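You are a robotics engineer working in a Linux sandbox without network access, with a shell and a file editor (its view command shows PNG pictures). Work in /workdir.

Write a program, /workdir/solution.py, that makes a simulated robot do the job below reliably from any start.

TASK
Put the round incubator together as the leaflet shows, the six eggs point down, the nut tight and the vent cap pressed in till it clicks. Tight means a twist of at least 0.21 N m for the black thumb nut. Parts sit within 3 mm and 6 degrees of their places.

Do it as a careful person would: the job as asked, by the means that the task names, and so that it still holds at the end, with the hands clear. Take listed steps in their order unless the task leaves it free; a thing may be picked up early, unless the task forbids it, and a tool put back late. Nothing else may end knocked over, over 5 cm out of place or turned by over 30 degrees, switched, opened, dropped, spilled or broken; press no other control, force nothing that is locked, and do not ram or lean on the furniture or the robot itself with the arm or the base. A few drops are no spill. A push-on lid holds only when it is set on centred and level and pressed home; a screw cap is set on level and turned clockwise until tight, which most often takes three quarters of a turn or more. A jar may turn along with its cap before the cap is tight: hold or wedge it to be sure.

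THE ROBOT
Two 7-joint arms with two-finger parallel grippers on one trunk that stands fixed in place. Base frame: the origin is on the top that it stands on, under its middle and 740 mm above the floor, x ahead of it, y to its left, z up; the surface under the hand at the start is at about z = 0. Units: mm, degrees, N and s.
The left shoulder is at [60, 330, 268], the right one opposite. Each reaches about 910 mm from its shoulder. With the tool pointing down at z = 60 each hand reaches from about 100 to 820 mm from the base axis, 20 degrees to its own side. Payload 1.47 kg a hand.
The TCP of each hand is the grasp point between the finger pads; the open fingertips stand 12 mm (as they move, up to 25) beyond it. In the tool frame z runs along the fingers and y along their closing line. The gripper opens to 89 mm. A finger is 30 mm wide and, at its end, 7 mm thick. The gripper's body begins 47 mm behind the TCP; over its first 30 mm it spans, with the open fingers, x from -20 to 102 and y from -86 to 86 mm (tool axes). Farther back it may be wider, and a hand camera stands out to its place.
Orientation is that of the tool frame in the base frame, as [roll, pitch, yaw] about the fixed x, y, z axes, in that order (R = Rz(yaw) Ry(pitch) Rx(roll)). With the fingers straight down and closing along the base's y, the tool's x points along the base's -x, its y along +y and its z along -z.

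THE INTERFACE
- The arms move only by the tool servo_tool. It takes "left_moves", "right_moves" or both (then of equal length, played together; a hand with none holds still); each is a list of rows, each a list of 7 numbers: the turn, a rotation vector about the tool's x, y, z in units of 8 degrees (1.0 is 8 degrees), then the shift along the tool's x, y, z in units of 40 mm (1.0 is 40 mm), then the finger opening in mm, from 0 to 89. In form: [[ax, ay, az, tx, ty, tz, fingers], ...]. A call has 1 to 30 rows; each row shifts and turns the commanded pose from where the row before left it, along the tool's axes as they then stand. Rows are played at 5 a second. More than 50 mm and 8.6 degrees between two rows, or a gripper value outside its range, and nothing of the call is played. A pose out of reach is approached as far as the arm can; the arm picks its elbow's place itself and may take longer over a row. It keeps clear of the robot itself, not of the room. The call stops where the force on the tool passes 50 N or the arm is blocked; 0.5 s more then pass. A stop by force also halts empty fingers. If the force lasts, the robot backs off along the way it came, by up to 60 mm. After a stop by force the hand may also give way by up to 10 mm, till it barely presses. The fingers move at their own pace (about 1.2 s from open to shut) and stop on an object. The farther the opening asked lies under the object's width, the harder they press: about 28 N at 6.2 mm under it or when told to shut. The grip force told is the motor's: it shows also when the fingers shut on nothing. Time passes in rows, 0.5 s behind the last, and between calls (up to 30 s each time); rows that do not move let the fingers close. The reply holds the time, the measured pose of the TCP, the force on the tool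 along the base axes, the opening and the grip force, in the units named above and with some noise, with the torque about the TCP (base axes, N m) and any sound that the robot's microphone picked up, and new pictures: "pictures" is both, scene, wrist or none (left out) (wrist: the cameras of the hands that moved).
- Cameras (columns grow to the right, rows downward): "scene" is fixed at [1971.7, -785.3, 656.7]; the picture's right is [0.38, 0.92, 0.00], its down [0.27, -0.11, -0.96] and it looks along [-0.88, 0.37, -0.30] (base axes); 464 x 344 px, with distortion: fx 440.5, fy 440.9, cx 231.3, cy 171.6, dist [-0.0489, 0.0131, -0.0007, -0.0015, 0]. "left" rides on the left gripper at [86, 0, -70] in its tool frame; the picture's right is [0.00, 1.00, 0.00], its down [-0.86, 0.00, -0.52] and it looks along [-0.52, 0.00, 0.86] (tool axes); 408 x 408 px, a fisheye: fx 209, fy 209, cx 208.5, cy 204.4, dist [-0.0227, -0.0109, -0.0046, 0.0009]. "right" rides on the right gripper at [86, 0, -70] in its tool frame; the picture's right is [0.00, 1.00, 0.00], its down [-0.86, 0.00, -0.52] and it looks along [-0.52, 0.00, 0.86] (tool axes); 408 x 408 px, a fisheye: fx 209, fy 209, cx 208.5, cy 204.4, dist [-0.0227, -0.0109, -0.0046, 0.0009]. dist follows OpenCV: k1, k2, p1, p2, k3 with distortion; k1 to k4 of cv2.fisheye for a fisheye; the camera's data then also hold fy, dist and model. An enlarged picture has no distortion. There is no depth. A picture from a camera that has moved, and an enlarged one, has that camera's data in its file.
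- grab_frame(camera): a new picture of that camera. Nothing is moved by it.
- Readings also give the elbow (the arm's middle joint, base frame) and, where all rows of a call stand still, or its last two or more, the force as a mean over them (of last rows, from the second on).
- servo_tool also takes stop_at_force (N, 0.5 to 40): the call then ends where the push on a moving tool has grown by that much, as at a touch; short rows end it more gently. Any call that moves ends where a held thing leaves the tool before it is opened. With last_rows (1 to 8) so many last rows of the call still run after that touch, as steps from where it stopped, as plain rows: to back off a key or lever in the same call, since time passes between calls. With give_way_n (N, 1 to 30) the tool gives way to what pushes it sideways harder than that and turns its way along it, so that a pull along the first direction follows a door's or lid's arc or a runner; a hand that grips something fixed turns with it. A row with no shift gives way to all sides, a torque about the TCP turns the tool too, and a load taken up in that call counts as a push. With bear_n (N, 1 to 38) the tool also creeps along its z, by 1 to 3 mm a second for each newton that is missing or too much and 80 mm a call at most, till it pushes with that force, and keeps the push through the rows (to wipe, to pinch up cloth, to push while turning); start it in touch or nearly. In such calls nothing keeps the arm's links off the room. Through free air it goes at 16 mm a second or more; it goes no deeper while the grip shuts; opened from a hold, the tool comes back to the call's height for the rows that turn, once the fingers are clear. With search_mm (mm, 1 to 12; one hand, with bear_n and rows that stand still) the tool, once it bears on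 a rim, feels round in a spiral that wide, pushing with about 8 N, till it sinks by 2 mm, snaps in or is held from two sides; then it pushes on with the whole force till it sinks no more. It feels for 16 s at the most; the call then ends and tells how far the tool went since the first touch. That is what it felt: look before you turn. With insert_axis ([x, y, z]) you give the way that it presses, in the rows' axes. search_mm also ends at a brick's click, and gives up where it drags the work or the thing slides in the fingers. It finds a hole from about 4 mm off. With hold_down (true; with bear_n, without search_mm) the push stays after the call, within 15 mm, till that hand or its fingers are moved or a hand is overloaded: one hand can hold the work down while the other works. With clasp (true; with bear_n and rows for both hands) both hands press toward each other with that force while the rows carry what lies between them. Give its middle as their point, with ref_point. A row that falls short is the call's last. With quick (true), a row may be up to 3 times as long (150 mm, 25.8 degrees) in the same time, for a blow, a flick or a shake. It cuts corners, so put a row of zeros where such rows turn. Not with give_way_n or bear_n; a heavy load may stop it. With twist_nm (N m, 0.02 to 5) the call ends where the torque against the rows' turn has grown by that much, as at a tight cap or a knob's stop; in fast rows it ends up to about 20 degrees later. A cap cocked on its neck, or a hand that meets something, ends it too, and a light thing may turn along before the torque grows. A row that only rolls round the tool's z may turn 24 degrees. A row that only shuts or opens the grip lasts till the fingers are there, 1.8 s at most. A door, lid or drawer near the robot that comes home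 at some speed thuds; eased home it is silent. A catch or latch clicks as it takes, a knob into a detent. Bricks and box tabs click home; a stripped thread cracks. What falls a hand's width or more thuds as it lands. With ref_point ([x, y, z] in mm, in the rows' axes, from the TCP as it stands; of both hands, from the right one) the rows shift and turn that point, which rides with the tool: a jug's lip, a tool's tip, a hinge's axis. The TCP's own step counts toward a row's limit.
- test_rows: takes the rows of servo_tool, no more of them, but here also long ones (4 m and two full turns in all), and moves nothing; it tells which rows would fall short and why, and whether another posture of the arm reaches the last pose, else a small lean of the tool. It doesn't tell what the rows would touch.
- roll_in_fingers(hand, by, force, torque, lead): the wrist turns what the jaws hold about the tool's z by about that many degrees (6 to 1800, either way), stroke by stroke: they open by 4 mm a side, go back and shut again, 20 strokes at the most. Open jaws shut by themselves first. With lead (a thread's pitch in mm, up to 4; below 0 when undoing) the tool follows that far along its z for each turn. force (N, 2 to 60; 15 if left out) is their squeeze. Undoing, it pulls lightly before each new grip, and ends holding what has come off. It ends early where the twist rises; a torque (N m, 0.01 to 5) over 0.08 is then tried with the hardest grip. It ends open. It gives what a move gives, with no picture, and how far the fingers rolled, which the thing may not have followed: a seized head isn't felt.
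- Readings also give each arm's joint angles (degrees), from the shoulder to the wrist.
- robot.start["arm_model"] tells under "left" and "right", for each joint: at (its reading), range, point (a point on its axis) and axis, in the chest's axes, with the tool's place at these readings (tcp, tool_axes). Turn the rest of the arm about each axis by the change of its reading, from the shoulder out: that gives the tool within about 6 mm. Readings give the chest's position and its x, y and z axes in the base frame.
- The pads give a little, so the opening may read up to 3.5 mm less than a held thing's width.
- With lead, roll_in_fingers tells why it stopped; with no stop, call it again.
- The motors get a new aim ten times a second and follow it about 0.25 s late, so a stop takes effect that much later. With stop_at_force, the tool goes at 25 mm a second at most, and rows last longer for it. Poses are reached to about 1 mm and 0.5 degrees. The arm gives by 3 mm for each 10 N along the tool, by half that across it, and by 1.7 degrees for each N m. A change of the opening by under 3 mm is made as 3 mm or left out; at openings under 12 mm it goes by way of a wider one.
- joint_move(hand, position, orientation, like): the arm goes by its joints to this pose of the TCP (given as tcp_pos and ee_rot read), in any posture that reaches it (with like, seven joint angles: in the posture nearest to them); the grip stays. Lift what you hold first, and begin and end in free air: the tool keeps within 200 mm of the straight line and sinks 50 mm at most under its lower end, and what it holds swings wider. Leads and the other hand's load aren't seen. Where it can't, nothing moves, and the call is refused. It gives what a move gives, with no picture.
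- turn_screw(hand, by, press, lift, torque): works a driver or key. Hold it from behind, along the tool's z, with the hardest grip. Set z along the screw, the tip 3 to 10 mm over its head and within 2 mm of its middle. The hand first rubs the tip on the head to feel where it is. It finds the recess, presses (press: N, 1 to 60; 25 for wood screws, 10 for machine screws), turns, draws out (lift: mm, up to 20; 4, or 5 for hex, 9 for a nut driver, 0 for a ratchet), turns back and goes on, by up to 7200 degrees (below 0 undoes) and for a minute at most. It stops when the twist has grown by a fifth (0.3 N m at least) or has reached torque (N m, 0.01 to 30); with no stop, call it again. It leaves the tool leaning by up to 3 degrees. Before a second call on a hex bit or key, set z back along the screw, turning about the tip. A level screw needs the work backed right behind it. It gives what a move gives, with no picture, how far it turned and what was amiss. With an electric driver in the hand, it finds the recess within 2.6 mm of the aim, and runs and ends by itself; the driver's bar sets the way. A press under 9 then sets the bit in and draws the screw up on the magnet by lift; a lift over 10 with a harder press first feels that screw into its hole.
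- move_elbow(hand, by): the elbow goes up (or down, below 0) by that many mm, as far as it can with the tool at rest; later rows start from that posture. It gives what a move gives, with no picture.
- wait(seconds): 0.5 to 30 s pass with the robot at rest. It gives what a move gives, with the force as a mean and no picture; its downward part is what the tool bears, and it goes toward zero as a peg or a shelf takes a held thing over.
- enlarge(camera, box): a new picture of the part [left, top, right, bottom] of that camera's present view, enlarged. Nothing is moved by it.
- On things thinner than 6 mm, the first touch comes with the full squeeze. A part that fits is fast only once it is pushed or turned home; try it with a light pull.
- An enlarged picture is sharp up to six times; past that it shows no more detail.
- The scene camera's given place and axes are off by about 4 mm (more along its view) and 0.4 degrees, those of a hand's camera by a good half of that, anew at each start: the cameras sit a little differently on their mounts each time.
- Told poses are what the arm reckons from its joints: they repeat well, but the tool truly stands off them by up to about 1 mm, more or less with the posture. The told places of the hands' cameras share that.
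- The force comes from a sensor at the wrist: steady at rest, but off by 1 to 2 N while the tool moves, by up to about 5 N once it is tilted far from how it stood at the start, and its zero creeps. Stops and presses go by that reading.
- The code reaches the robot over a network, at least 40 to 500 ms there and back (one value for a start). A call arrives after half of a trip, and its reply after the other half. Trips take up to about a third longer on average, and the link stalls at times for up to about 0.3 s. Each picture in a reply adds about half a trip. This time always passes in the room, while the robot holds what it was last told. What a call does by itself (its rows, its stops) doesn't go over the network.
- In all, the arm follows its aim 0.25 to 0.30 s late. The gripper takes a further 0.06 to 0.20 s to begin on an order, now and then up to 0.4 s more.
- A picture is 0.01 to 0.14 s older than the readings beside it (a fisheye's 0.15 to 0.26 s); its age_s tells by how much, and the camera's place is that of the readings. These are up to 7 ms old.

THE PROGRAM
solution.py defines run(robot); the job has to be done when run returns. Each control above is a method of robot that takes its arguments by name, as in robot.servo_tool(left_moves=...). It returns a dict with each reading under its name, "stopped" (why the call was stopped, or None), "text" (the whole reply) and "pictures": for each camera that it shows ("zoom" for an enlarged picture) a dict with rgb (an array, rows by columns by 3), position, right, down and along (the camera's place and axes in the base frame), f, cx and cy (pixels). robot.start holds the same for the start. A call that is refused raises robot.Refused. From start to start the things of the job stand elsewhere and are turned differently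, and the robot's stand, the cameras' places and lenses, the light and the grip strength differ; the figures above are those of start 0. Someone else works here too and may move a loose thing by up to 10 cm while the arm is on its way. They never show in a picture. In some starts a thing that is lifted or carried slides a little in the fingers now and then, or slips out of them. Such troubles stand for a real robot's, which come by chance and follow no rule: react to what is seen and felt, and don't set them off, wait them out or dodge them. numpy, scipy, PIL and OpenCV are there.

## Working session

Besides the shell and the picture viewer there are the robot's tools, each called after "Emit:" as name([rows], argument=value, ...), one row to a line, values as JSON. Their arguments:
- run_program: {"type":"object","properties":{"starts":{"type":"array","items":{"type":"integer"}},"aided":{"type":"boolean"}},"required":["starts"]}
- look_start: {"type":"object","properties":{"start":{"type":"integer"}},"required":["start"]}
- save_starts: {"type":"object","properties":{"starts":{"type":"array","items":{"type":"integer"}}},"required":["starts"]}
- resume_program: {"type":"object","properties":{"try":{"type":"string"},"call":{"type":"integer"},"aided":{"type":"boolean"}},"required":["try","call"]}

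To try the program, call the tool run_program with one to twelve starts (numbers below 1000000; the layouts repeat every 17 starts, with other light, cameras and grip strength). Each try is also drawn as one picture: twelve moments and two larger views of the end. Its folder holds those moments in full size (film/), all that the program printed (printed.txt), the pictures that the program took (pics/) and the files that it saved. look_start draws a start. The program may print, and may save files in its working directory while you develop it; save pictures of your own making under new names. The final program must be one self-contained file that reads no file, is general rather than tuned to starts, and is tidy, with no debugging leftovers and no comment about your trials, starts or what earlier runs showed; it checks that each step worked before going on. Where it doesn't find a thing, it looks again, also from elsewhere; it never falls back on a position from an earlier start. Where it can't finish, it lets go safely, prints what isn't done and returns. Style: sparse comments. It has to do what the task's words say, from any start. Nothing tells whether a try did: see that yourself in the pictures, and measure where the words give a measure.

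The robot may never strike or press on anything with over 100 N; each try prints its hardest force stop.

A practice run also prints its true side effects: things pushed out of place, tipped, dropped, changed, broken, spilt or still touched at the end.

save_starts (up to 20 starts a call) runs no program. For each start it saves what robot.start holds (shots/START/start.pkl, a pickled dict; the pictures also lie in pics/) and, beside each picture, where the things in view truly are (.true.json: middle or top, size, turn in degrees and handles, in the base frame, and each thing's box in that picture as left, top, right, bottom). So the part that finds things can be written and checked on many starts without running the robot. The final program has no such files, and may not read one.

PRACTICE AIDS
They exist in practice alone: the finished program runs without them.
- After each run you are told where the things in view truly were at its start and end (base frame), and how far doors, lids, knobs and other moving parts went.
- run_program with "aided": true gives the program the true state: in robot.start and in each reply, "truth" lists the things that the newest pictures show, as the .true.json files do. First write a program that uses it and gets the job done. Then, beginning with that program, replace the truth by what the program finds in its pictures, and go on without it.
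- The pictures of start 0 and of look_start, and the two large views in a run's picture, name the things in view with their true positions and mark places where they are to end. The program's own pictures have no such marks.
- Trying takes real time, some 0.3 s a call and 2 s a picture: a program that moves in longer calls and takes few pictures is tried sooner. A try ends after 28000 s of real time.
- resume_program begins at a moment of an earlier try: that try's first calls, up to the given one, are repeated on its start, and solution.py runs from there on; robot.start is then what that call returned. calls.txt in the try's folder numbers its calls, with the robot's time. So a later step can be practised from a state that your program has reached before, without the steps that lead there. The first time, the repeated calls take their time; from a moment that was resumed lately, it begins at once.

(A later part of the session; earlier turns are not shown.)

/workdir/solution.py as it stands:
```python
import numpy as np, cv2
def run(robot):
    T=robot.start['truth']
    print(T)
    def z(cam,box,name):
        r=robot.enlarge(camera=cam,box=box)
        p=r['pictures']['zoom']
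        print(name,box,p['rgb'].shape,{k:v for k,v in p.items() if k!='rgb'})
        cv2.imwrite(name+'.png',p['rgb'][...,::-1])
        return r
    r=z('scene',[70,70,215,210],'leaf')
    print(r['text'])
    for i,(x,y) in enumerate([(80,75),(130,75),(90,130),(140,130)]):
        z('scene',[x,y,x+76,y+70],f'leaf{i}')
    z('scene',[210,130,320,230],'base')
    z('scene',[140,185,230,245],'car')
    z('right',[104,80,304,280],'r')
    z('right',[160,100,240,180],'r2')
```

```bash
cd /workdir; ls -R runs/003_start12; cd runs/003_start12; cat calls.txt; python3 -c "
import cv2,numpy as np
a=[cv2.imread(f'leaf{i}.png') for i in range(4)]
M=np.vstack([np.hstack(a[:2]),np.hstack(a[2:])])
cv2.imwrite('/tmp/leaf.png',cv2.resize(M,None,fx=1.6,fy=1.6,interpolation=cv2.INTER_CUBIC))
a=[cv2.imread(f'{n}.png') for n in ('base','car')]
b=[cv2.resize(cv2.imread(f'{n}.png'),(464,464)) for n in ('r','r2')]
cv2.imwrite('/tmp/b.png',cv2.resize(np.vstack([np.hstack(a),np.hstack(b)]),None,fx=1.5,fy=1.5,interpolation=cv2.INTER_CUBIC))
"; head -c 1500 printed.txt
```

```text
runs/003_start12:
base.png
calls.txt
car.png
film
film.png
leaf.png
leaf0.png
leaf1.png
leaf2.png
leaf3.png
pics
printed.txt
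r.png
r2.png
solution.py

runs/003_start12/film:
00_0s.png
01_0s.png
02_0s.png
03_0s.png
04_0s.png
05_0s.png
06_1s.png
07_1s.png
08_1s.png
09_1s.png
10_1s.png
11_1s.png

runs/003_start12/pics:
000_left.json
000_left.png
000_right.json
000_right.png
000_scene.json
000_scene.png
001_zoom.json
001_zoom.png
002_zoom.json
002_zoom.png
003_zoom.json
003_zoom.png
004_zoom.json
004_zoom.png
005_zoom.json
005_zoom.png
006_zoom.json
006_zoom.png
007_zoom.json
007_zoom.png
008_zoom.json
008_zoom.png
009_zoom.json
009_zoom.png
1 0.1 s enlarge
2 0.2 s enlarge
3 0.3 s enlarge
4 0.4 s enlarge
5 0.5 s enlarge
6 0.7 s enlarge
7 0.8 s enlarge
8 0.9 s enlarge
9 1.0 s enlarge
[{'name': 'round incubator base', 'centre': [480.0, 53.0, 46.0], 'size': [200.0, 216.0, 92.0], 'yaw': -180.0, 'tilt': 0, 'foot_top_z': [0.0, 92.0]}, {'name': 'water pot', 'centre': [713.0, 205.0, 13.0], 'size': [42.0, 42.0, 25.0], 'yaw': -124.0, 'tilt': 0, 'foot_top_z': [0.0, 25.0]}, {'name': 'water pot', 'centre': [844.0, 64.0, 13.0], 'size': [42.0, 42.0, 25.0], 'yaw': -106.0, 'tilt': 0, 'foot_top_z': [0.0, 25.0]}, {'name': 'water pot', 'centre': [912.0, 165.0, 13.0], 'size': [42.0, 42.0, 25.0], 'yaw': -39.0, 'tilt': 0, 'foot_top_z': [0.0, 25.0]}, {'name': 'egg carousel', 'centre': [687.0, -21.0, 17.0], 'size': [170.0, 167.0, 34.0], 'yaw': 91.0, 'tilt': 0, 'foot_top_z': [0.0, 34.0]}, {'name': 'hatching egg', 'centre': [394.0, 226.0, 27.0], 'size': [42.0, 42.0, 55.0], 'yaw': -177.0, 'tilt': 0, 'foot_top_z': [0.0, 55.0]}, {'name': 'hatching egg', 'centre': [417.0, -132.0, 27.0], 'size': [42.0, 42.0, 55.0], 'yaw': -41.0, 'tilt': 0, 'foot_top_z': [0.0, 55.0]}, {'name': 'hatching egg', 'centre': [150.0, 68.0, 31.0], 'size': [42.0, 42.0, 55.0], 'yaw': 174.0, 'tilt': 0, 'foot_top_z': [4.0, 59.0]}, {'name': 'hatching egg', 'centre':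 [469.0, 219.0, 27.0], 'size': [42.0, 42.0, 55.0], 'yaw': -76.0, 'tilt': 0, 'foot_top_z': [0.0, 55.0]}, {'name': 'hatching egg', 'centre': [500.0, -136.0, 27.0], 'size': [42.0, 42.0, 55.0], 'yaw': -101.0, 'tilt': 0, 'foot_top_z': [0.0, 55.0]}, {'name': 'hatching egg', 'centre': [301.0, 267.0, 21.0], 'size': [42.0, 42.0, 55.0], 'yaw': 97.0, 'tilt': 84, 'fo
```

View /tmp/leaf.png

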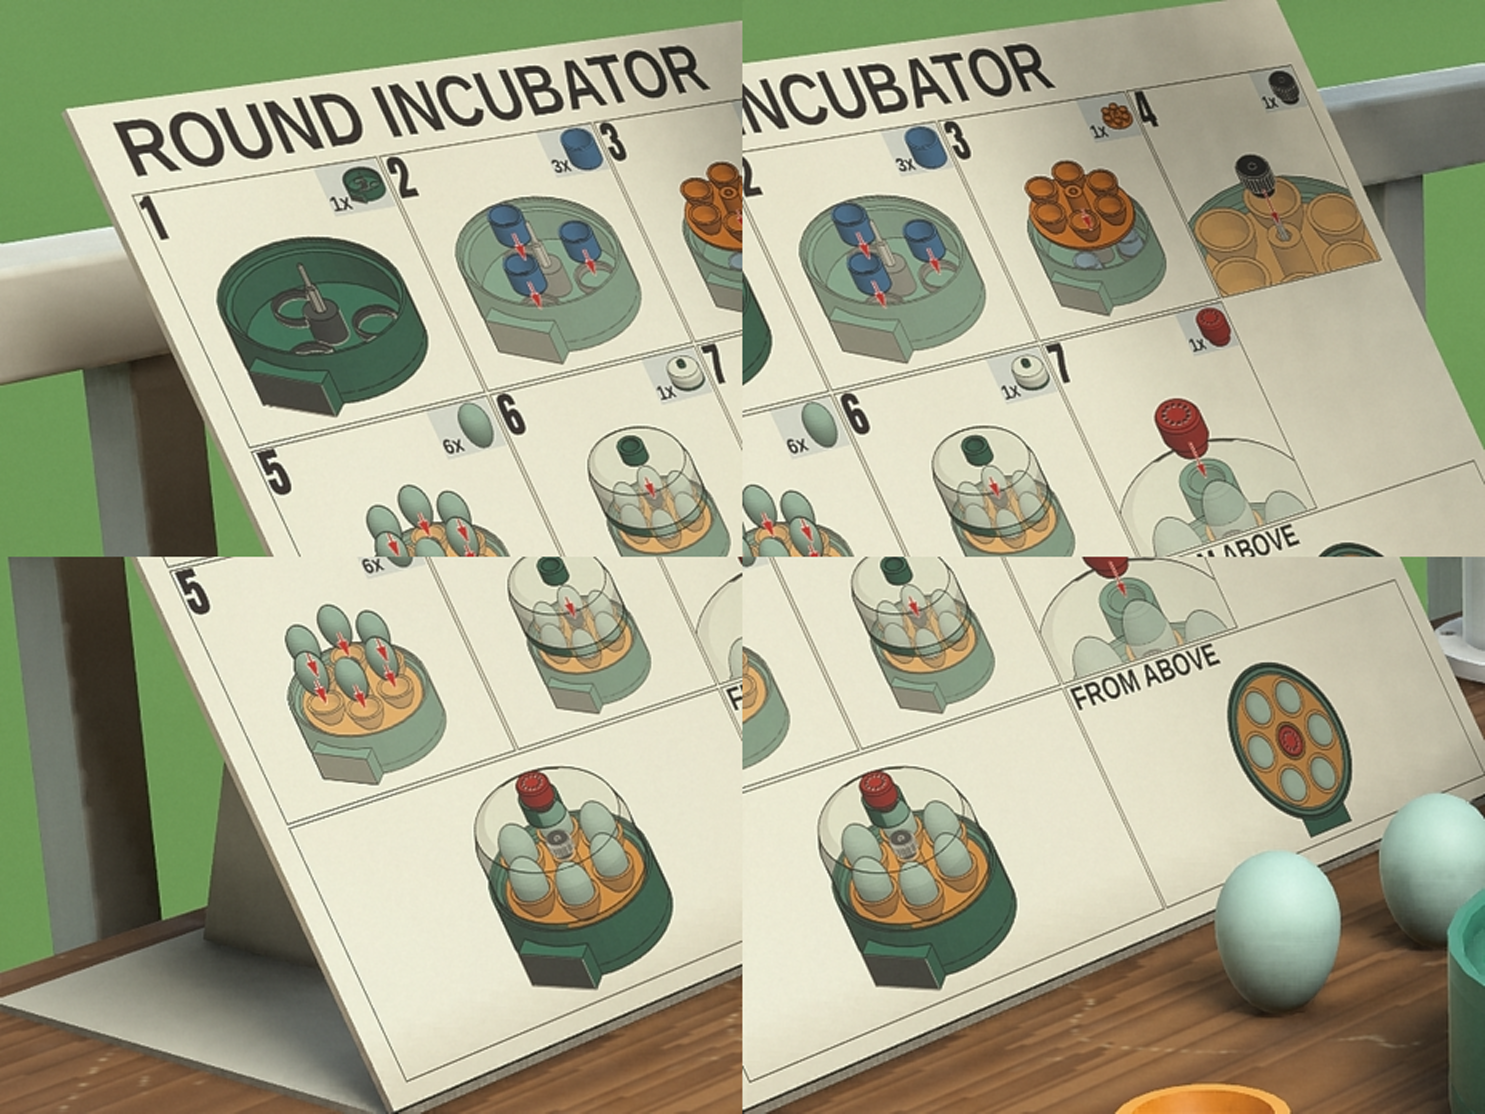

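View /tmp/b.png

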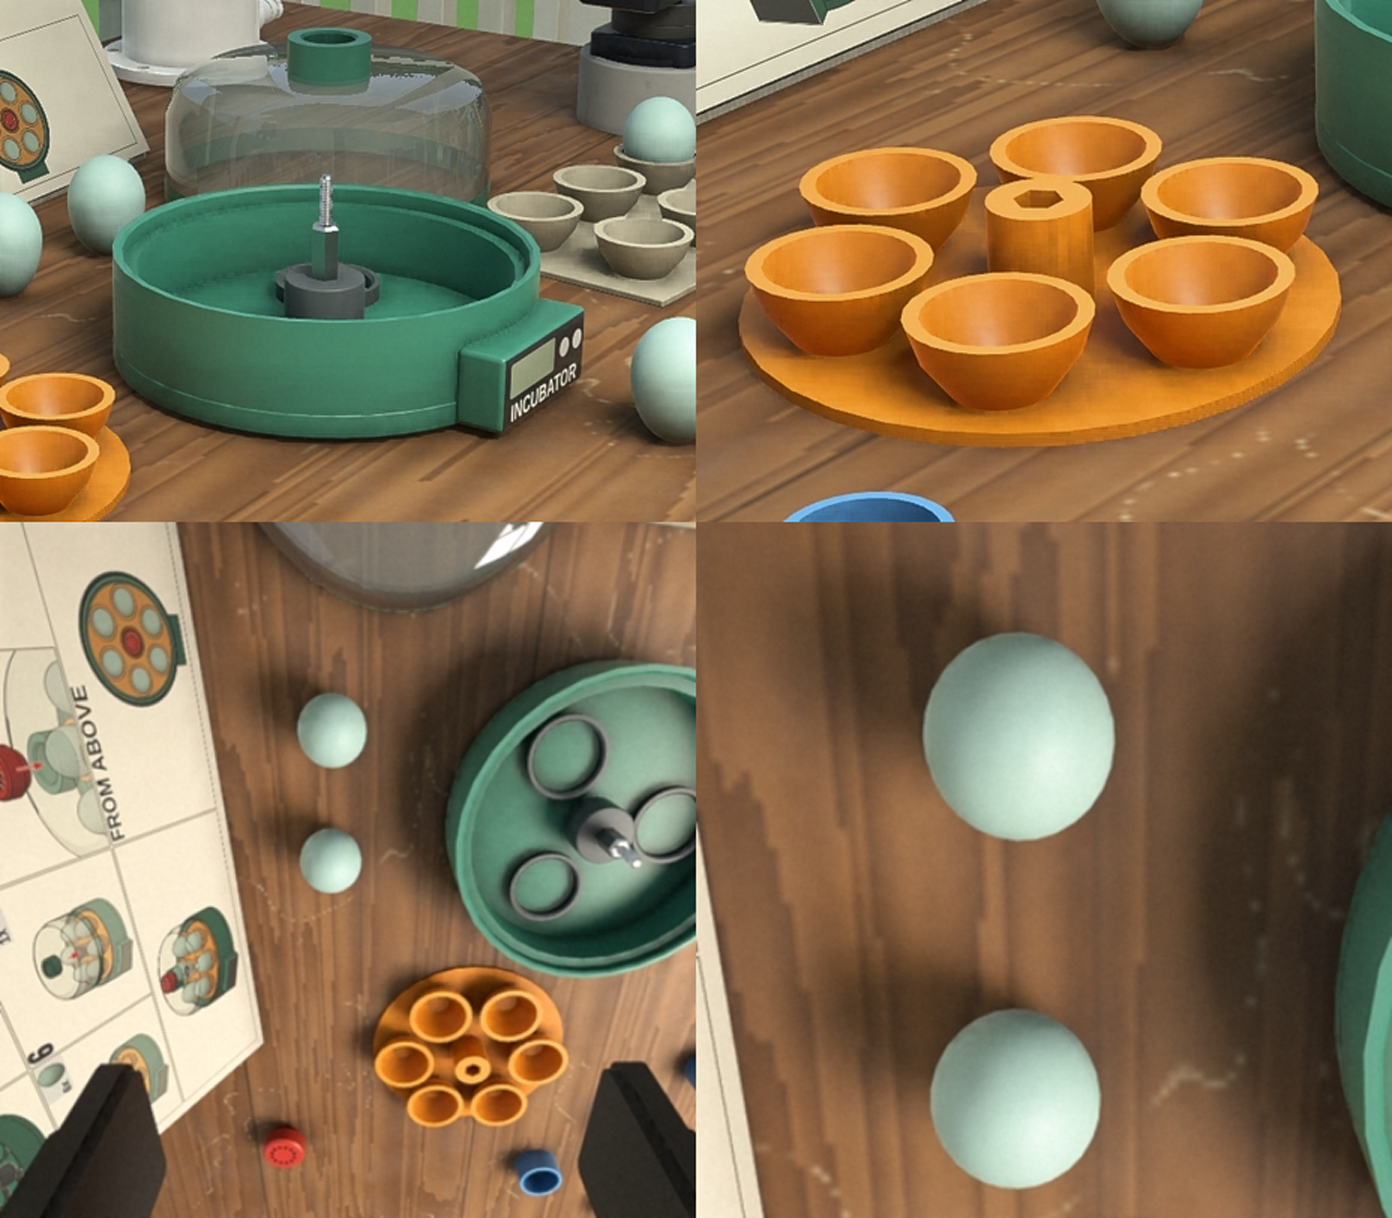

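View /workdir/runs/003_start12/film.png

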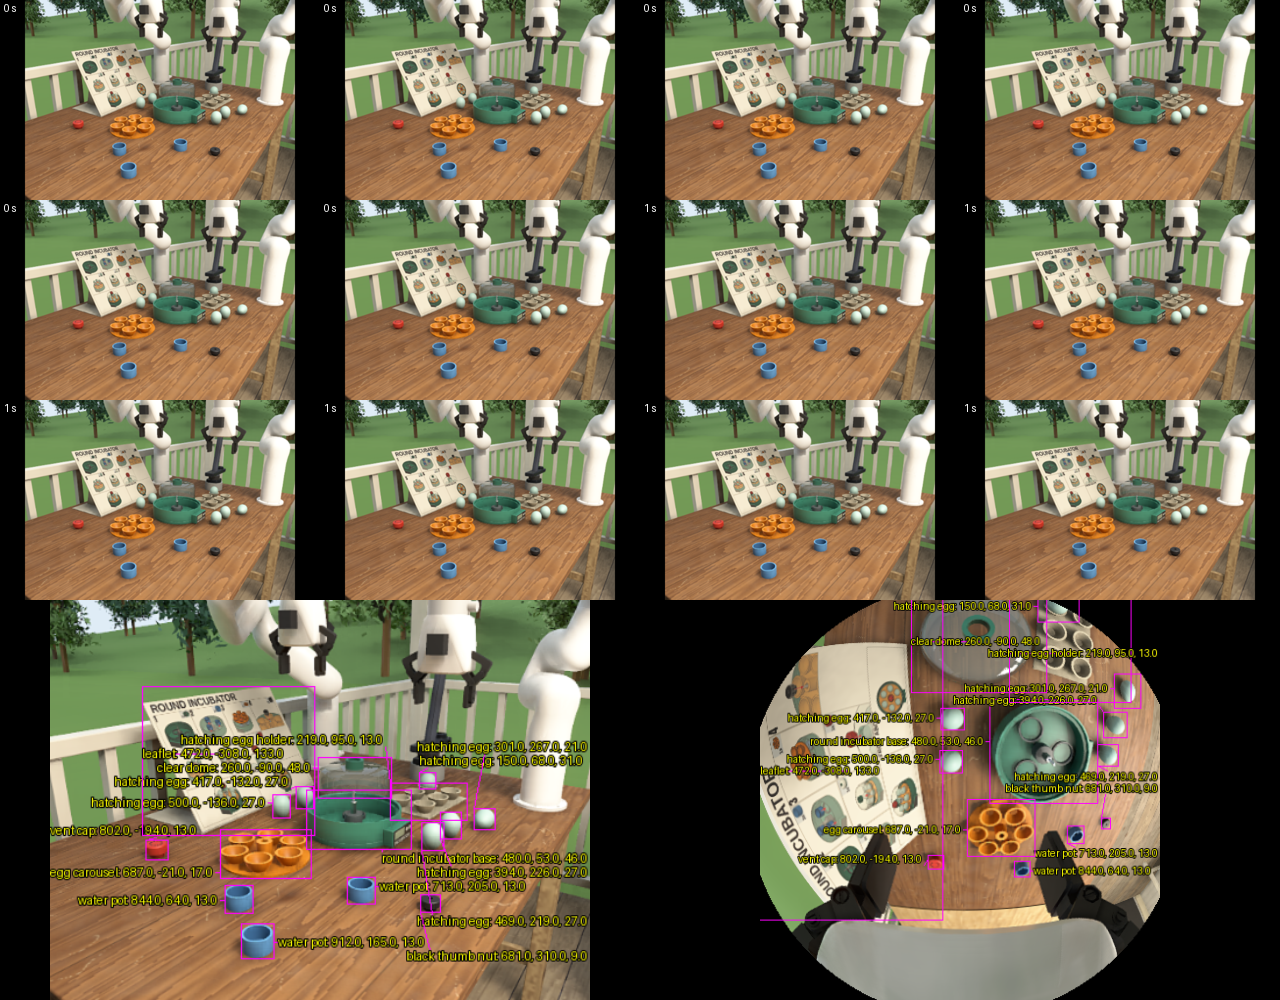

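```bash
mkdir -p /workdir/dev; cd /workdir/dev; cat > explib.py <<'E'
import numpy as np, cv2, pickle, time
from scipy.spatial.transform import Rotation as Rot
np.set_printoptions(precision=2, suppress=True, linewidth=200)
def rotv(v): return Rot.from_rotvec(v).as_matrix()
def logm(R): return Rot.from_matrix(R).as_rotvec()
def down(psi):
    c,s=np.cos(np.radians(psi)),np.sin(np.radians(psi))
    return np.array([[c,s,0],[s,-c,0],[0,0,-1.]])
class Bot:
    def __init__(s,robot):
        s.r=robot; s.st=dict(robot.start); s.n=0; s.w={'left':89,'right':89}; s.shots=[]
    def upd(s,r):
        s.st.update({k:v for k,v in r.items() if k!='pictures'}); return r
    def pose(s,h):
        return np.array(s.st[h+'_tcp_pos'],float), Rot.from_euler('xyz',s.st[h+'_ee_rot'],degrees=True).as_matrix()
    def rows(s,h,p1,R1,w=None,step=45,start=None,ang=8):
        p0,R0=start or s.pose(h); p1=np.array(p1,float)
        w=s.w[h] if w is None else w
        v=logm(R0.T@R1)
        n=int(max(1,np.ceil(np.linalg.norm(p1-p0)/step),np.ceil(np.degrees(np.linalg.norm(v))/ang)))
        out=[];R=R0
        for i in range(n):
            out.append([*(np.degrees(v)/n/8),*(R.T@(p1-p0)/n/40),w]); R=R@rotv(v/n)
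        return [[float(x) for x in r] for r in out]
    def go(s,h,p,R=None,w=None,step=45,ang=8,verbose=True,**kw):
        if R is None: R=s.pose(h)[1]
        if w is not None: s.w[h]=w
        rows=s.rows(h,p,R,w,step,ang=ang)
        for i in range(0,len(rows),30):
            r=s.upd(s.r.servo_tool(**{h+'_moves':rows[i:i+30]},**kw))
            if r['stopped']: break
        p1,R1=s.pose(h)
        if verbose: print('go',h,np.array(p,float),'err',p1-p,np.degrees(logm(R.T@R1)),'q',s.st[h+'_joint angles'],'elb',s.st[h+'_elbow'],'F',s.st[h+'_wrist_force'],'w',s.st[h+'_gripper_width'],s.st[h+'_grip_force'],'t',s.st['t'],r['stopped'])
        return r
    def grip(s,h,w):
        s.w[h]=w
        r=s.upd(s.r.servo_tool(**{h+'_moves':[[0,0,0,0,0,0,w]]}))
        print('grip',h,w,'->',s.st[h+'_gripper_width'],s.st[h+'_grip_force'],s.st[h+'_wrist_force'])
        return r
    def keep(s,name,p,h):
        d=dict(p); d['name']=name; d['hand']=h
        d['state']={k:v for k,v in s.st.items() if k not in('pictures','text','arm_model')}
        s.shots.append(d); pickle.dump(d,open(name+'.pkl','wb')); cv2.imwrite(name+'.png',p['rgb'][...,::-1]); return d
    def frame(s,cam,name):
        r=s.upd(s.r.grab_frame(camera=cam)); return s.keep(name,r['pictures'][cam],cam)
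    def camera(s,cam):
        c=dict(s.r.start['pictures'][cam]) if cam in s.r.start.get('pictures',{}) else dict(CAM0[cam])
        if cam!='scene':
            p,R=s.pose(cam)
            c['position']=p+R@[86,0,-70]; c['right']=R@[0,1,0]; c['down']=R@[-.857,0,-.515]; c['along']=R@[-.515,0,.857]
        return c
    def zoom(s,cam,P,rad,name):
        c=s.camera(cam); uv=project(c,np.array([P],float))[0]
        d=np.linalg.norm(np.array(P)-c['position']); k=c['f']*rad/d
        W,H=(464,344) if cam=='scene' else (408,408)
        box=[int(max(0,uv[0]-k)),int(max(0,uv[1]-k)),int(min(W,uv[0]+k)),int(min(H,uv[1]+k))]
        r=s.upd(s.r.enlarge(camera=cam,box=box)); return s.keep(name,r['pictures']['zoom'],cam)
CAM0={h:dict(f=209.,fy=209.,cx=208.5,cy=204.4,dist=[-0.0227,-0.0109,-0.0046,0.0009],model='fisheye') for h in('left','right')}
def project(c,P):
    Q=(np.asarray(P,float)-c['position'])@np.array([c['right'],c['down'],c['along']]).T
    m=c.get('model'); 
    if m=='fisheye':
        r=np.hypot(Q[...,0],Q[...,1]); th=np.arctan2(r,Q[...,2]); k=c['dist']; t2=th*th
        td=th*(1+t2*(k[0]+t2*(k[1]+t2*(k[2]+t2*k[3])))); x=Q[...,0]*td/np.maximum(r,1e-9); y=Q[...,1]*td/np.maximum(r,1e-9)
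    else:
        x=Q[...,0]/Q[...,2]; y=Q[...,1]/Q[...,2]
        if m=='radial':
            k1,k2,p1,p2,k3=c['dist']; r2=x*x+y*y; g=1+r2*(k1+r2*(k2+r2*k3))
            x,y=x*g+2*p1*x*y+p2*(r2+2*x*x), y*g+p1*(r2+2*y*y)+2*p2*x*y
    return np.stack([c['cx']+c['f']*x,c['cy']+c.get('fy',c['f'])*y],-1)
E
cat > e1.py <<'E'
def run(robot):
    b=Bot(robot)
    t0=time.time()
    b.go('right',[300,-120,400],down(180))
    print(b.st['text'])
    h='left'
    for p in ([900,165,200],[912,165,30],[48,239,60],[48,-239,60],[22,112,30],[-100,0,100]):
        rows=b.rows(h,p,down(180))
        r=robot.test_rows(left_moves=rows); print(p,r['text']); print({k:v for k,v in r.items() if k!='text'})
    C=np.array([480,45,0.])
    for i,psi in enumerate([180,135,90,45,0,-45]):
        R=down(psi)
        r=b.go(h,C+[0,0,150]+R[:,0]*0,R)
        b.zoom(h,C+[0,0,40],125,f'base{i}')
        b.zoom(h,C+[0,0,65],40,f'shaft{i}')
    b.zoom('scene',b.pose(h)[0]+[0,0,100],170,'grip0')
    b.zoom('scene',b.pose(h)[0]+[0,0,20],80,'grip1')
    b.frame(h,'open')
    b.grip(h,42); b.frame(h,'w42'); b.zoom('scene',b.pose(h)[0]+[0,0,20],80,'grip2')
    b.grip(h,0); b.frame(h,'w0'); b.zoom('scene',b.pose(h)[0]+[0,0,20],80,'grip3')
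    print(b.st['text'])
    print(time.time()-t0)
E
cat explib.py e1.py > ../solution.py
```

```text
(no output)
```

Emit:
run_program(starts=[12], aided=true)

```text
start 12: the program ran to its end; ended at 17 s after 34 calls; force stops 0; side effects: none; picture: runs/004_start12/film.png
truly, at the start (base frame, mm): round incubator base middle [480.0, 53.0, 46.0], turned -180.0 degrees; water pot middle [713.0, 205.0, 13.0], turned -124.0 degrees; water pot middle [844.0, 64.0, 13.0], turned -106.0 degrees; water pot middle [912.0, 165.0, 13.0], turned -39.0 degrees; egg carousel middle [687.0, -21.0, 17.0], turned 91.0 degrees; hatching egg middle [394.0, 226.0, 27.0], turned -177.0 degrees; hatching egg middle [417.0, -132.0, 27.0], turned -41.0 degrees; hatching egg middle [150.0, 68.0, 31.0], turned 174.0 degrees; hatching egg middle [469.0, 219.0, 27.0], turned -76.0 degrees; hatching egg middle [500.0, -136.0, 27.0], turned -101.0 degrees; hatching egg middle [301.0, 267.0, 21.0], turned 97.0 degrees; clear dome middle [260.0, -90.0, 48.0], turned -180.0 degrees; black thumb nut middle [681.0, 310.0, 9.0], turned -74.0 degrees; vent cap middle [802.0, -194.0, 13.0], turned -138.0 degrees; leaflet middle [472.0, -308.0, 133.0], turned -178.0 degrees; hatching egg holder middle [219.0, 95.0, 13.0], turned 174.0 degrees
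truly, at the end (base frame, mm): round incubator base middle [480.0, 53.0, 46.0], turned -180.0 degrees; water pot middle [713.0, 205.0, 13.0], turned -124.0 degrees; water pot middle [844.0, 64.0, 13.0], turned -106.0 degrees; water pot middle [912.0, 165.0, 13.0], turned -39.0 degrees; egg carousel middle [687.0, -21.0, 17.0], turned 91.0 degrees; hatching egg middle [394.0, 226.0, 27.0], turned -177.0 degrees; hatching egg middle [417.0, -132.0, 27.0], turned -41.0 degrees; hatching egg middle [150.0, 68.0, 31.0], turned 174.0 degrees; hatching egg middle [469.0, 219.0, 27.0], turned -76.0 degrees; hatching egg middle [500.0, -136.0, 27.0], turned -101.0 degrees; hatching egg middle [301.0, 267.0, 21.0], turned 97.0 degrees; clear dome middle [260.0, -90.0, 48.0], turned -180.0 degrees; black thumb nut middle [681.0, 310.0, 9.0], turned -74.0 degrees; vent cap middle [802.0, -194.0, 13.0], turned -138.0 degrees; hatching egg holder middle [219.0, 95.0, 13.0], turned 174.0 degrees; leaflet middle [472.0, -308.0, 133.0], turned -178.0 degrees
[150.0, 68.0, 31.0], 'size': [42.0, 42.0, 55.0], 'yaw': 174.0, 'tilt': 0, 'foot_top_z': [4.0, 59.0]}, {'name': 'hatching egg', 'centre': [469.0, 219.0, 27.0], 'size': [42.0, 42.0, 55.0], 'yaw': -76.0, 'tilt': 0, 'foot_top_z': [0.0, 55.0]}, {'name': 'hatching egg', 'centre': [500.0, -136.0, 27.0], 'size': [42.0, 42.0, 55.0], 'yaw': -101.0, 'tilt': 0, 'foot_top_z': [0.0, 55.0]}, {'name': 'hatching egg', 'centre': [301.0, 267.0, 21.0], 'size': [42.0, 42.0, 55.0], 'yaw': 97.0, 'tilt': 84, 'foot_top_z': [-8.0, 49.0]}, {'name': 'clear dome', 'centre': [260.0, -90.0, 48.0], 'size': [189.0, 189.0, 95.0], 'yaw': -180.0, 'tilt': 0, 'foot_top_z': [0.0, 95.0]}, {'name': 'black thumb nut', 'centre': [681.0, 310.0, 9.0], 'size': [31.0, 31.0,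 18.0], 'yaw': -74.0, 'tilt': 0, 'foot_top_z': [0.0, 18.0]}, {'name': 'vent cap', 'centre': [802.0, -194.0, 13.0], 'size': [40.0, 40.0, 26.0], 'yaw': -138.0, 'tilt': 0, 'foot_top_z': [0.0, 26.0]}, {'name': 'hatching egg holder', 'centre': [219.0, 95.0, 13.0], 'size': [196.0, 128.0, 26.0], 'yaw': 174.0, 'tilt': 0, 'foot_top_z': [0.0, 26.0]}, {'name': 'leaflet', 'centre': [472.0, -308.0, 133.0], 'size': [420.0, 193.0, 265.0], 'yaw': -178.0, 'tilt': 0, 'foot_top_z': [0.0, 265.0]}], 'pictures': {}}
go left [480.  45. 150.] err [-0.2  0.  -0.1] [-0.2  0.1 -0.1] q [56.3, 13.2, -23.4, 115.1, 6.4, 53.1, -150.4] elb [141.0, 246.8, 542.0] F [0.4, 0.3, 0.1] w 88.8 0.0 t 3.5 None
go left [480.  45. 150.] err [-0.6  0.1  0.3] [ 0.  -0.3  0.2] q [-19.9, 21.4, 58.8, 115.0, -22.2, 55.4, -175.2] elb [200.0, 333.1, 531.1] F [0.2, 0.0, -0.3] w 88.8 0.1 t 5.7 None
go left [480.  45. 150.] err [ 0.  -0.8 -0.6] [  0.11   0.09 -13.6 ] q [-27.4, 93.4, 111.0, 108.6, -86.4, 111.0, -175.2] elb [343.1, 422.1, 268.9] F [0.1, 0.2, -0.2] w 88.8 0.1 t 8.4 None
go left [480.  45. 150.] err [-0.1  0.8 -0.5] [  0.14   0.04 -58.6 ] q [-26.5, 96.3, 113.1, 108.7, -88.6, 113.9, -175.2] elb [344.0, 417.9, 255.9] F [0.2, 0.1, 0.1] w 88.8 0.0 t 10.3 None
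go left [480.  45. 150.] err [-0.1  0.8 -0.6] [   0.16   -0.02 -103.6 ] q [-26.5, 96.3, 113.1, 108.7, -88.6, 113.9, -175.2] elb [344.0, 417.9, 255.9] F [0.1, 0.1, 0.0] w 88.8 0.0 t 11.4 None
go left [480.  45. 150.] err [-0.1  0.8 -0.6] [   0.17   -0.09 -148.6 ] q [-26.5, 96.3, 113.1, 108.7, -88.6, 113.9, -175.2] elb [344.0, 417.9, 255.9] F [0.2, 0.1, 0.1] w 88.8 0.1 t 12.5 None
grip left 42 -> 42.2 0.1 [0.1, 0.0, -0.1]
grip left 0 -> 0.0 14.1 [0.1, 0.1, -0.1]
5.11 times; it has an f, cx and cy of its own
22.425162315368652
```

```bash
cd /workdir/runs/004_start12; python3 - <<'E'
import re
t=open('printed.txt').read()
t=re.sub(r"'truth': \[.*?\}\], ","",t)
print(t[:6000])
E
cat > /workdir/dev/mont.py <<'E'
import sys,cv2,numpy as np
out,cols,size=sys.argv[1],int(sys.argv[2]),int(sys.argv[3])
ims=[]
for f in sys.argv[4:]:
    im=cv2.imread(f); k=size/max(im.shape[:2]); im=cv2.resize(im,None,fx=k,fy=k,interpolation=cv2.INTER_CUBIC if k>1 else cv2.INTER_AREA)
    cv2.putText(im,f.split('/')[-1][:-4],(3,13),0,.45,(0,255,255),1); ims.append(im)
H=max(i.shape[0] for i in ims); W=max(i.shape[1] for i in ims)
M=np.zeros((H*((len(ims)+cols-1)//cols),W*cols,3),np.uint8)
for i,im in enumerate(ims): M[i//cols*H:i//cols*H+im.shape[0],i%cols*W:i%cols*W+im.shape[1]]=im
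cv2.imwrite(out,M)
E
python3 /workdir/dev/mont.py /tmp/m.png 3 500 base0.png base1.png shaft0.png shaft1.png open.png w42.png grip0.png grip1.png grip3.png
```

```text
go right [ 300. -120.  400.] err [ 0.2 -0.6  0. ] [-0.3 -0.1 -0. ] q [-59.0, 52.5, 138.6, 112.7, -33.7, 108.1, -99.1] elb [197.0, -491.1, 476.8] F [0.1, -0.4, 0.1] w 88.8 0.1 t 1.4 None
t: 1.4
left_tcp_pos: [417.0, 200.5, 283.8]
left_ee_rot: [-180.0, 0.0, 180.0]
left_wrist_force: [0.0, 0.0, 0.0]
left_ft_torque: [0.0, -0.01, 0.0]
left_gripper_width: 88.8
left_grip_force: 0.0
left_joint angles: [51.9, -21.7, -27.4, 126.6, -10.2, 73.2, -150.8]
left_elbow: [39.0, 395.9, 557.2]
right_tcp_pos: [300.2, -120.6, 400.0]
right_ee_rot: [179.7, 0.1, 180.0]
right_wrist_force: [0.1, -0.4, 0.1]
right_ft_torque: [0.07, 0.01, 0.0]
right_gripper_width: 88.8
right_grip_force: 0.1
right_joint angles: [-59.0, 52.5, 138.6, 112.7, -33.7, 108.1, -99.1]
right_elbow: [197.0, -491.1, 476.8]
right joints allow a turn about the tool's z of: [310.0, -120.0]
chest position: [-0.1, -0.2, 267.9]
chest axes: [[1.0, 0.0, 0.0], [0.0, 1.0, 0.0], [0.0, 0.0, 1.0]]
[900, 165, 200] left hand would fall short: row 8, 9, 10, 11 (row 8: the arm is stretched; short by 34.0 mm and 0.0 degrees; no clear posture reaches the last pose from here)
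{'stopped': None, 'left hand would fall short': 'row 8, 9, 10, 11 (row 8: the arm is stretched; short by 34.0 mm and 0.0 degrees; no clear posture reaches the last pose from here)', 'pictures': {}}
[912, 165, 30] left hand would fall short: row 10, 11, 12, 13 (row 10: the arm is stretched; short by 40.0 mm and 0.0 degrees; no clear posture reaches the last pose from here)
{'stopped': None, 'left hand would fall short': 'row 10, 11, 12, 13 (row 10: the arm is stretched; short by 40.0 mm and 0.0 degrees; no clear posture reaches the last pose from here)', 'pictures': {}}
[48, 239, 60] left hand would fall short: row 8, 9, 10 (row 8: joint 2, 4 at its end (1 is at the shoulder); short by 18.0 mm and 0.0 degrees; no clear posture reaches the last pose from here)
{'stopped': None, 'left hand would fall short': 'row 8, 9, 10 (row 8: joint 2, 4 at its end (1 is at the shoulder); short by 18.0 mm and 0.0 degrees; no clear posture reaches the last pose from here)', 'pictures': {}}
[48, -239, 60] left hand would fall short: row 13, 14 (row 13: the arm would meet the robot's body; short by 30.0 mm and 0.0 degrees; no clear posture reaches the last pose from here)
{'stopped': None, 'left hand would fall short': "row 13, 14 (row 13: the arm would meet the robot's body; short by 30.0 mm and 0.0 degrees; no clear posture reaches the last pose from here)", 'pictures': {}}
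[22, 112, 30] every row is in reach
{'stopped': None, 'every row is in reach': '', 'pictures': {}}
[-100, 0, 100] left hand would fall short: row 10, 11, 12, 13 (row 10: the arm would meet the robot's body; short by 8.0 mm and 0.0 degrees; no clear posture reaches the last pose from here; it does with the tool turned by [-11.0, -11.0, 0.0] degrees about the base axes)
{'stopped': None, 'left hand would fall short': "row 10, 11, 12, 13 (row 10: the arm would meet the robot's body; short by 8.0 mm and 0.0 degrees; no clear posture reaches the last pose from here; it does with the tool turned by [-11.0, -11.0, 0.0] degrees about the base axes)", 'pictures': {}}
go left [480.  45. 150.] err [-0.2  0.  -0.1] [-0.2  0.1 -0.1] q [56.3, 13.2, -23.4, 115.1, 6.4, 53.1, -150.4] elb [141.0, 246.8, 542.0] F [0.4, 0.3, 0.1] w 88.8 0.0 t 3.5 None
go left [480.  45. 150.] err [-0.6  0.1  0.3] [ 0.  -0.3  0.2] q [-19.9, 21.4, 58.8, 115.0, -22.2, 55.4, -175.2] elb [200.0, 333.1, 531.1] F [0.2, 0.0, -0.3] w 88.8 0.1 t 5.7 None
go left [480.  45. 150.] err [ 0.  -0.8 -0.6] [  0.11   0.09 -13.6 ] q [-27.4, 93.4, 111.0, 108.6, -86.4, 111.0, -175.2] elb [343.1, 422.1, 268.9] F [0.1, 0.2, -0.2] w 88.8 0.1 t 8.4 None
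go left [480.  45. 150.] err [-0.1  0.8 -0.5] [  0.14   0.04 -58.6 ] q [-26.5, 96.3, 113.1, 108.7, -88.6, 113.9, -175.2] elb [344.0, 417.9, 255.9] F [0.2, 0.1, 0.1] w 88.8 0.0 t 10.3 None
go left [480.  45. 150.] err [-0.1  0.8 -0.6] [   0.16   -0.02 -103.6 ] q [-26.5, 96.3, 113.1, 108.7, -88.6, 113.9, -175.2] elb [344.0, 417.9, 255.9] F [0.1, 0.1, 0.0] w 88.8 0.0 t 11.4 None
go left [480.  45. 150.] err [-0.1  0.8 -0.6] [   0.17   -0.09 -148.6 ] q [-26.5, 96.3, 113.1, 108.7, -88.6, 113.9, -175.2] elb [344.0, 417.9, 255.9] F [0.2, 0.1, 0.1] w 88.8 0.1 t 12.5 None
grip left 42 -> 42.2 0.1 [0.1, 0.0, -0.1]
grip left 0 -> 0.0 14.1 [0.1, 0.1, -0.1]
5.11 times; it has an f, cx and cy of its own
22.425162315368652
```

View /tmp/m.png

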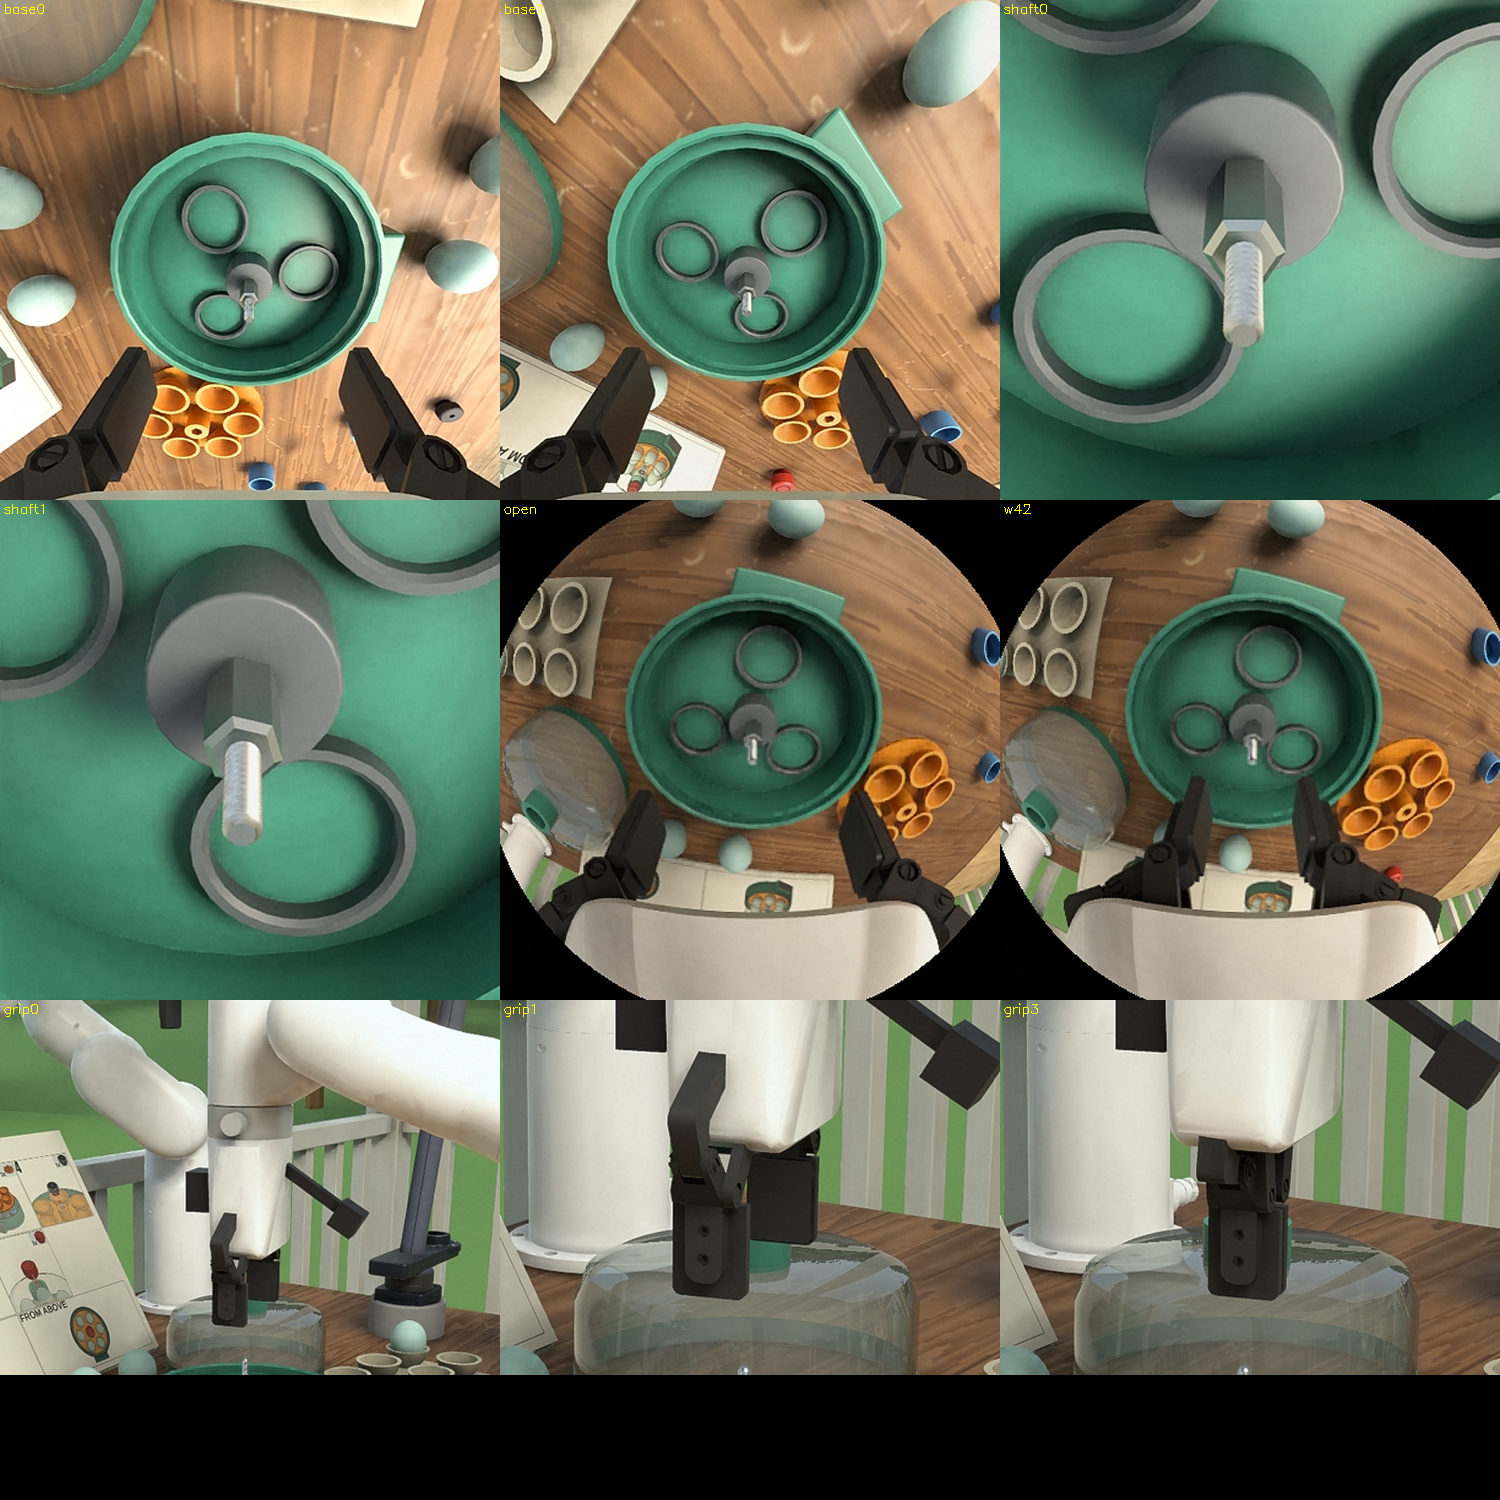

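```bash
cd /workdir/dev; cat >> explib.py <<'E'
class Kin:
    def __init__(s,m,st):
        s.q0=np.radians(m['at']); s.lim=np.radians(m['range'])
        C=np.array(st['chest axes']).T; o=np.array(st['chest position'])
        s.pt=np.array(m['point'])@C.T+o; s.ax=np.array(m['axis'])@C.T; s.ax/=np.linalg.norm(s.ax,axis=1)[:,None]
        s.tcp=C@np.array(m['tcp'])+o; s.R=C@np.array(m['tool_axes']).T
    def fk(s,q):
        R=np.eye(3); t=np.zeros(3); P=[];A=[]
        for i in range(7):
            P.append(R@s.pt[i]+t); A.append(R@s.ax[i])
            D=rotv(s.ax[i]*(q[i]-s.q0[i])); t=R@(s.pt[i]-D@s.pt[i])+t; R=R@D
        return np.array(P),np.array(A),R@s.tcp+t,R@s.R
    def ik(s,p,R,q,n=60,free=None):
        q=np.array(q,float)
        for _ in range(n):
            P,A,t,Rt=s.fk(q)
            e=np.r_[p-t,300*logm(R@Rt.T)]
            if np.linalg.norm(e)<.05: break
            J=np.vstack([np.cross(A,t-P).T,300*A.T])
            if free is not None: J=J*free
            dq=J.T@np.linalg.solve(J@J.T+25*np.eye(6),e); dq*=min(1,.3/np.abs(dq).max())
            q=np.clip(q+dq,s.lim[:,0],s.lim[:,1])
        return q,np.linalg.norm(e)
    def natural(s,p,R):
        d=np.array(p)-s.pt[0]; az=np.arctan2(d[1],d[0]); sg=s.ax[0][2]
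        psi=np.arctan2(R[1,0],R[0,0]); j7=((az-psi+np.pi)%(2*np.pi)-np.pi)*sg
        return s.ik(np.array(p,float),R,[az*sg,.3,0,1.6,0,1.2,j7],free=np.array([1,1,0,1,1,1,1.]))
E
cat > e2.py <<'E'
def run(robot):
    b=Bot(robot); K={h:Kin(robot.start['arm_model'][h],robot.start) for h in('left','right')}
    for h in K:
        q=np.radians(b.st[h+'_joint angles']); print(K[h].fk(q)[2],b.pose(h)[0], np.degrees(q))
    def jm(h,p,R):
        q,e=K[h].natural(p,R); print('natural',np.degrees(q),e)
        try:
            r=b.upd(robot.joint_move(hand=h,position=list(map(float,p)),orientation=Rot.from_matrix(R).as_euler('xyz',degrees=True).tolist(),like=np.degrees(q).tolist()))
            print('jm',b.st[h+'_tcp_pos'],b.st[h+'_joint angles'],b.st['t'],r['stopped'],[l for l in r['text'].split('\n') if not l.startswith(('left_','right_','chest'))])
        except robot.Refused as e: print('refused',e)
    def go(h,p,R):
        q=np.radians(b.st[h+'_joint angles']); p0,R0=b.pose(h); v=logm(R0.T@R)
        for t in np.linspace(0,1,20)[1:]: q,e=K[h].ik(p0+(p-p0)*t,R0@rotv(v*t),q)
        b.go(h,p,R); print('    pinv predicts',np.degrees(q),e, 'fk err',K[h].fk(np.radians(b.st[h+'_joint angles']))[2]-b.pose(h)[0])
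    jm('left',[300,450,330],down(0))
    jm('right',[350,-400,400],down(0))
    h='left'
    for p,psi in [([480,45,200],0),([480,45,200],-90),([480,45,200],-170),([480,45,200],-60),([480,45,200],60),([480,45,200],120),([700,200,150],30),([700,200,150],0),([300,200,150],0),([200,200,150],-40),([150,70,150],-70),([260,-90,200],-60),([400,-130,200],-50),([480,45,200],0),([300,450,330],0)]:
        go(h,np.array(p,float),down(psi))
    jm('left',[450,100,330],down(0))
    b.zoom(h,[0,0,100],250,'pole0')
    b.frame(h,'f0')
    go(h,np.array([300,0,330.]),down(0)); b.frame(h,'f1')
    b.zoom(h,[0,0,100],200,'pole1')
    go(h,np.array([200,100,200.]),down(40)); b.frame(h,'f2')
    b.zoom(h,[0,0,60],130,'pole2')
    b.frame('scene','s0')
E
cat explib.py e2.py > ../solution.py
```

```text
(no output)
```

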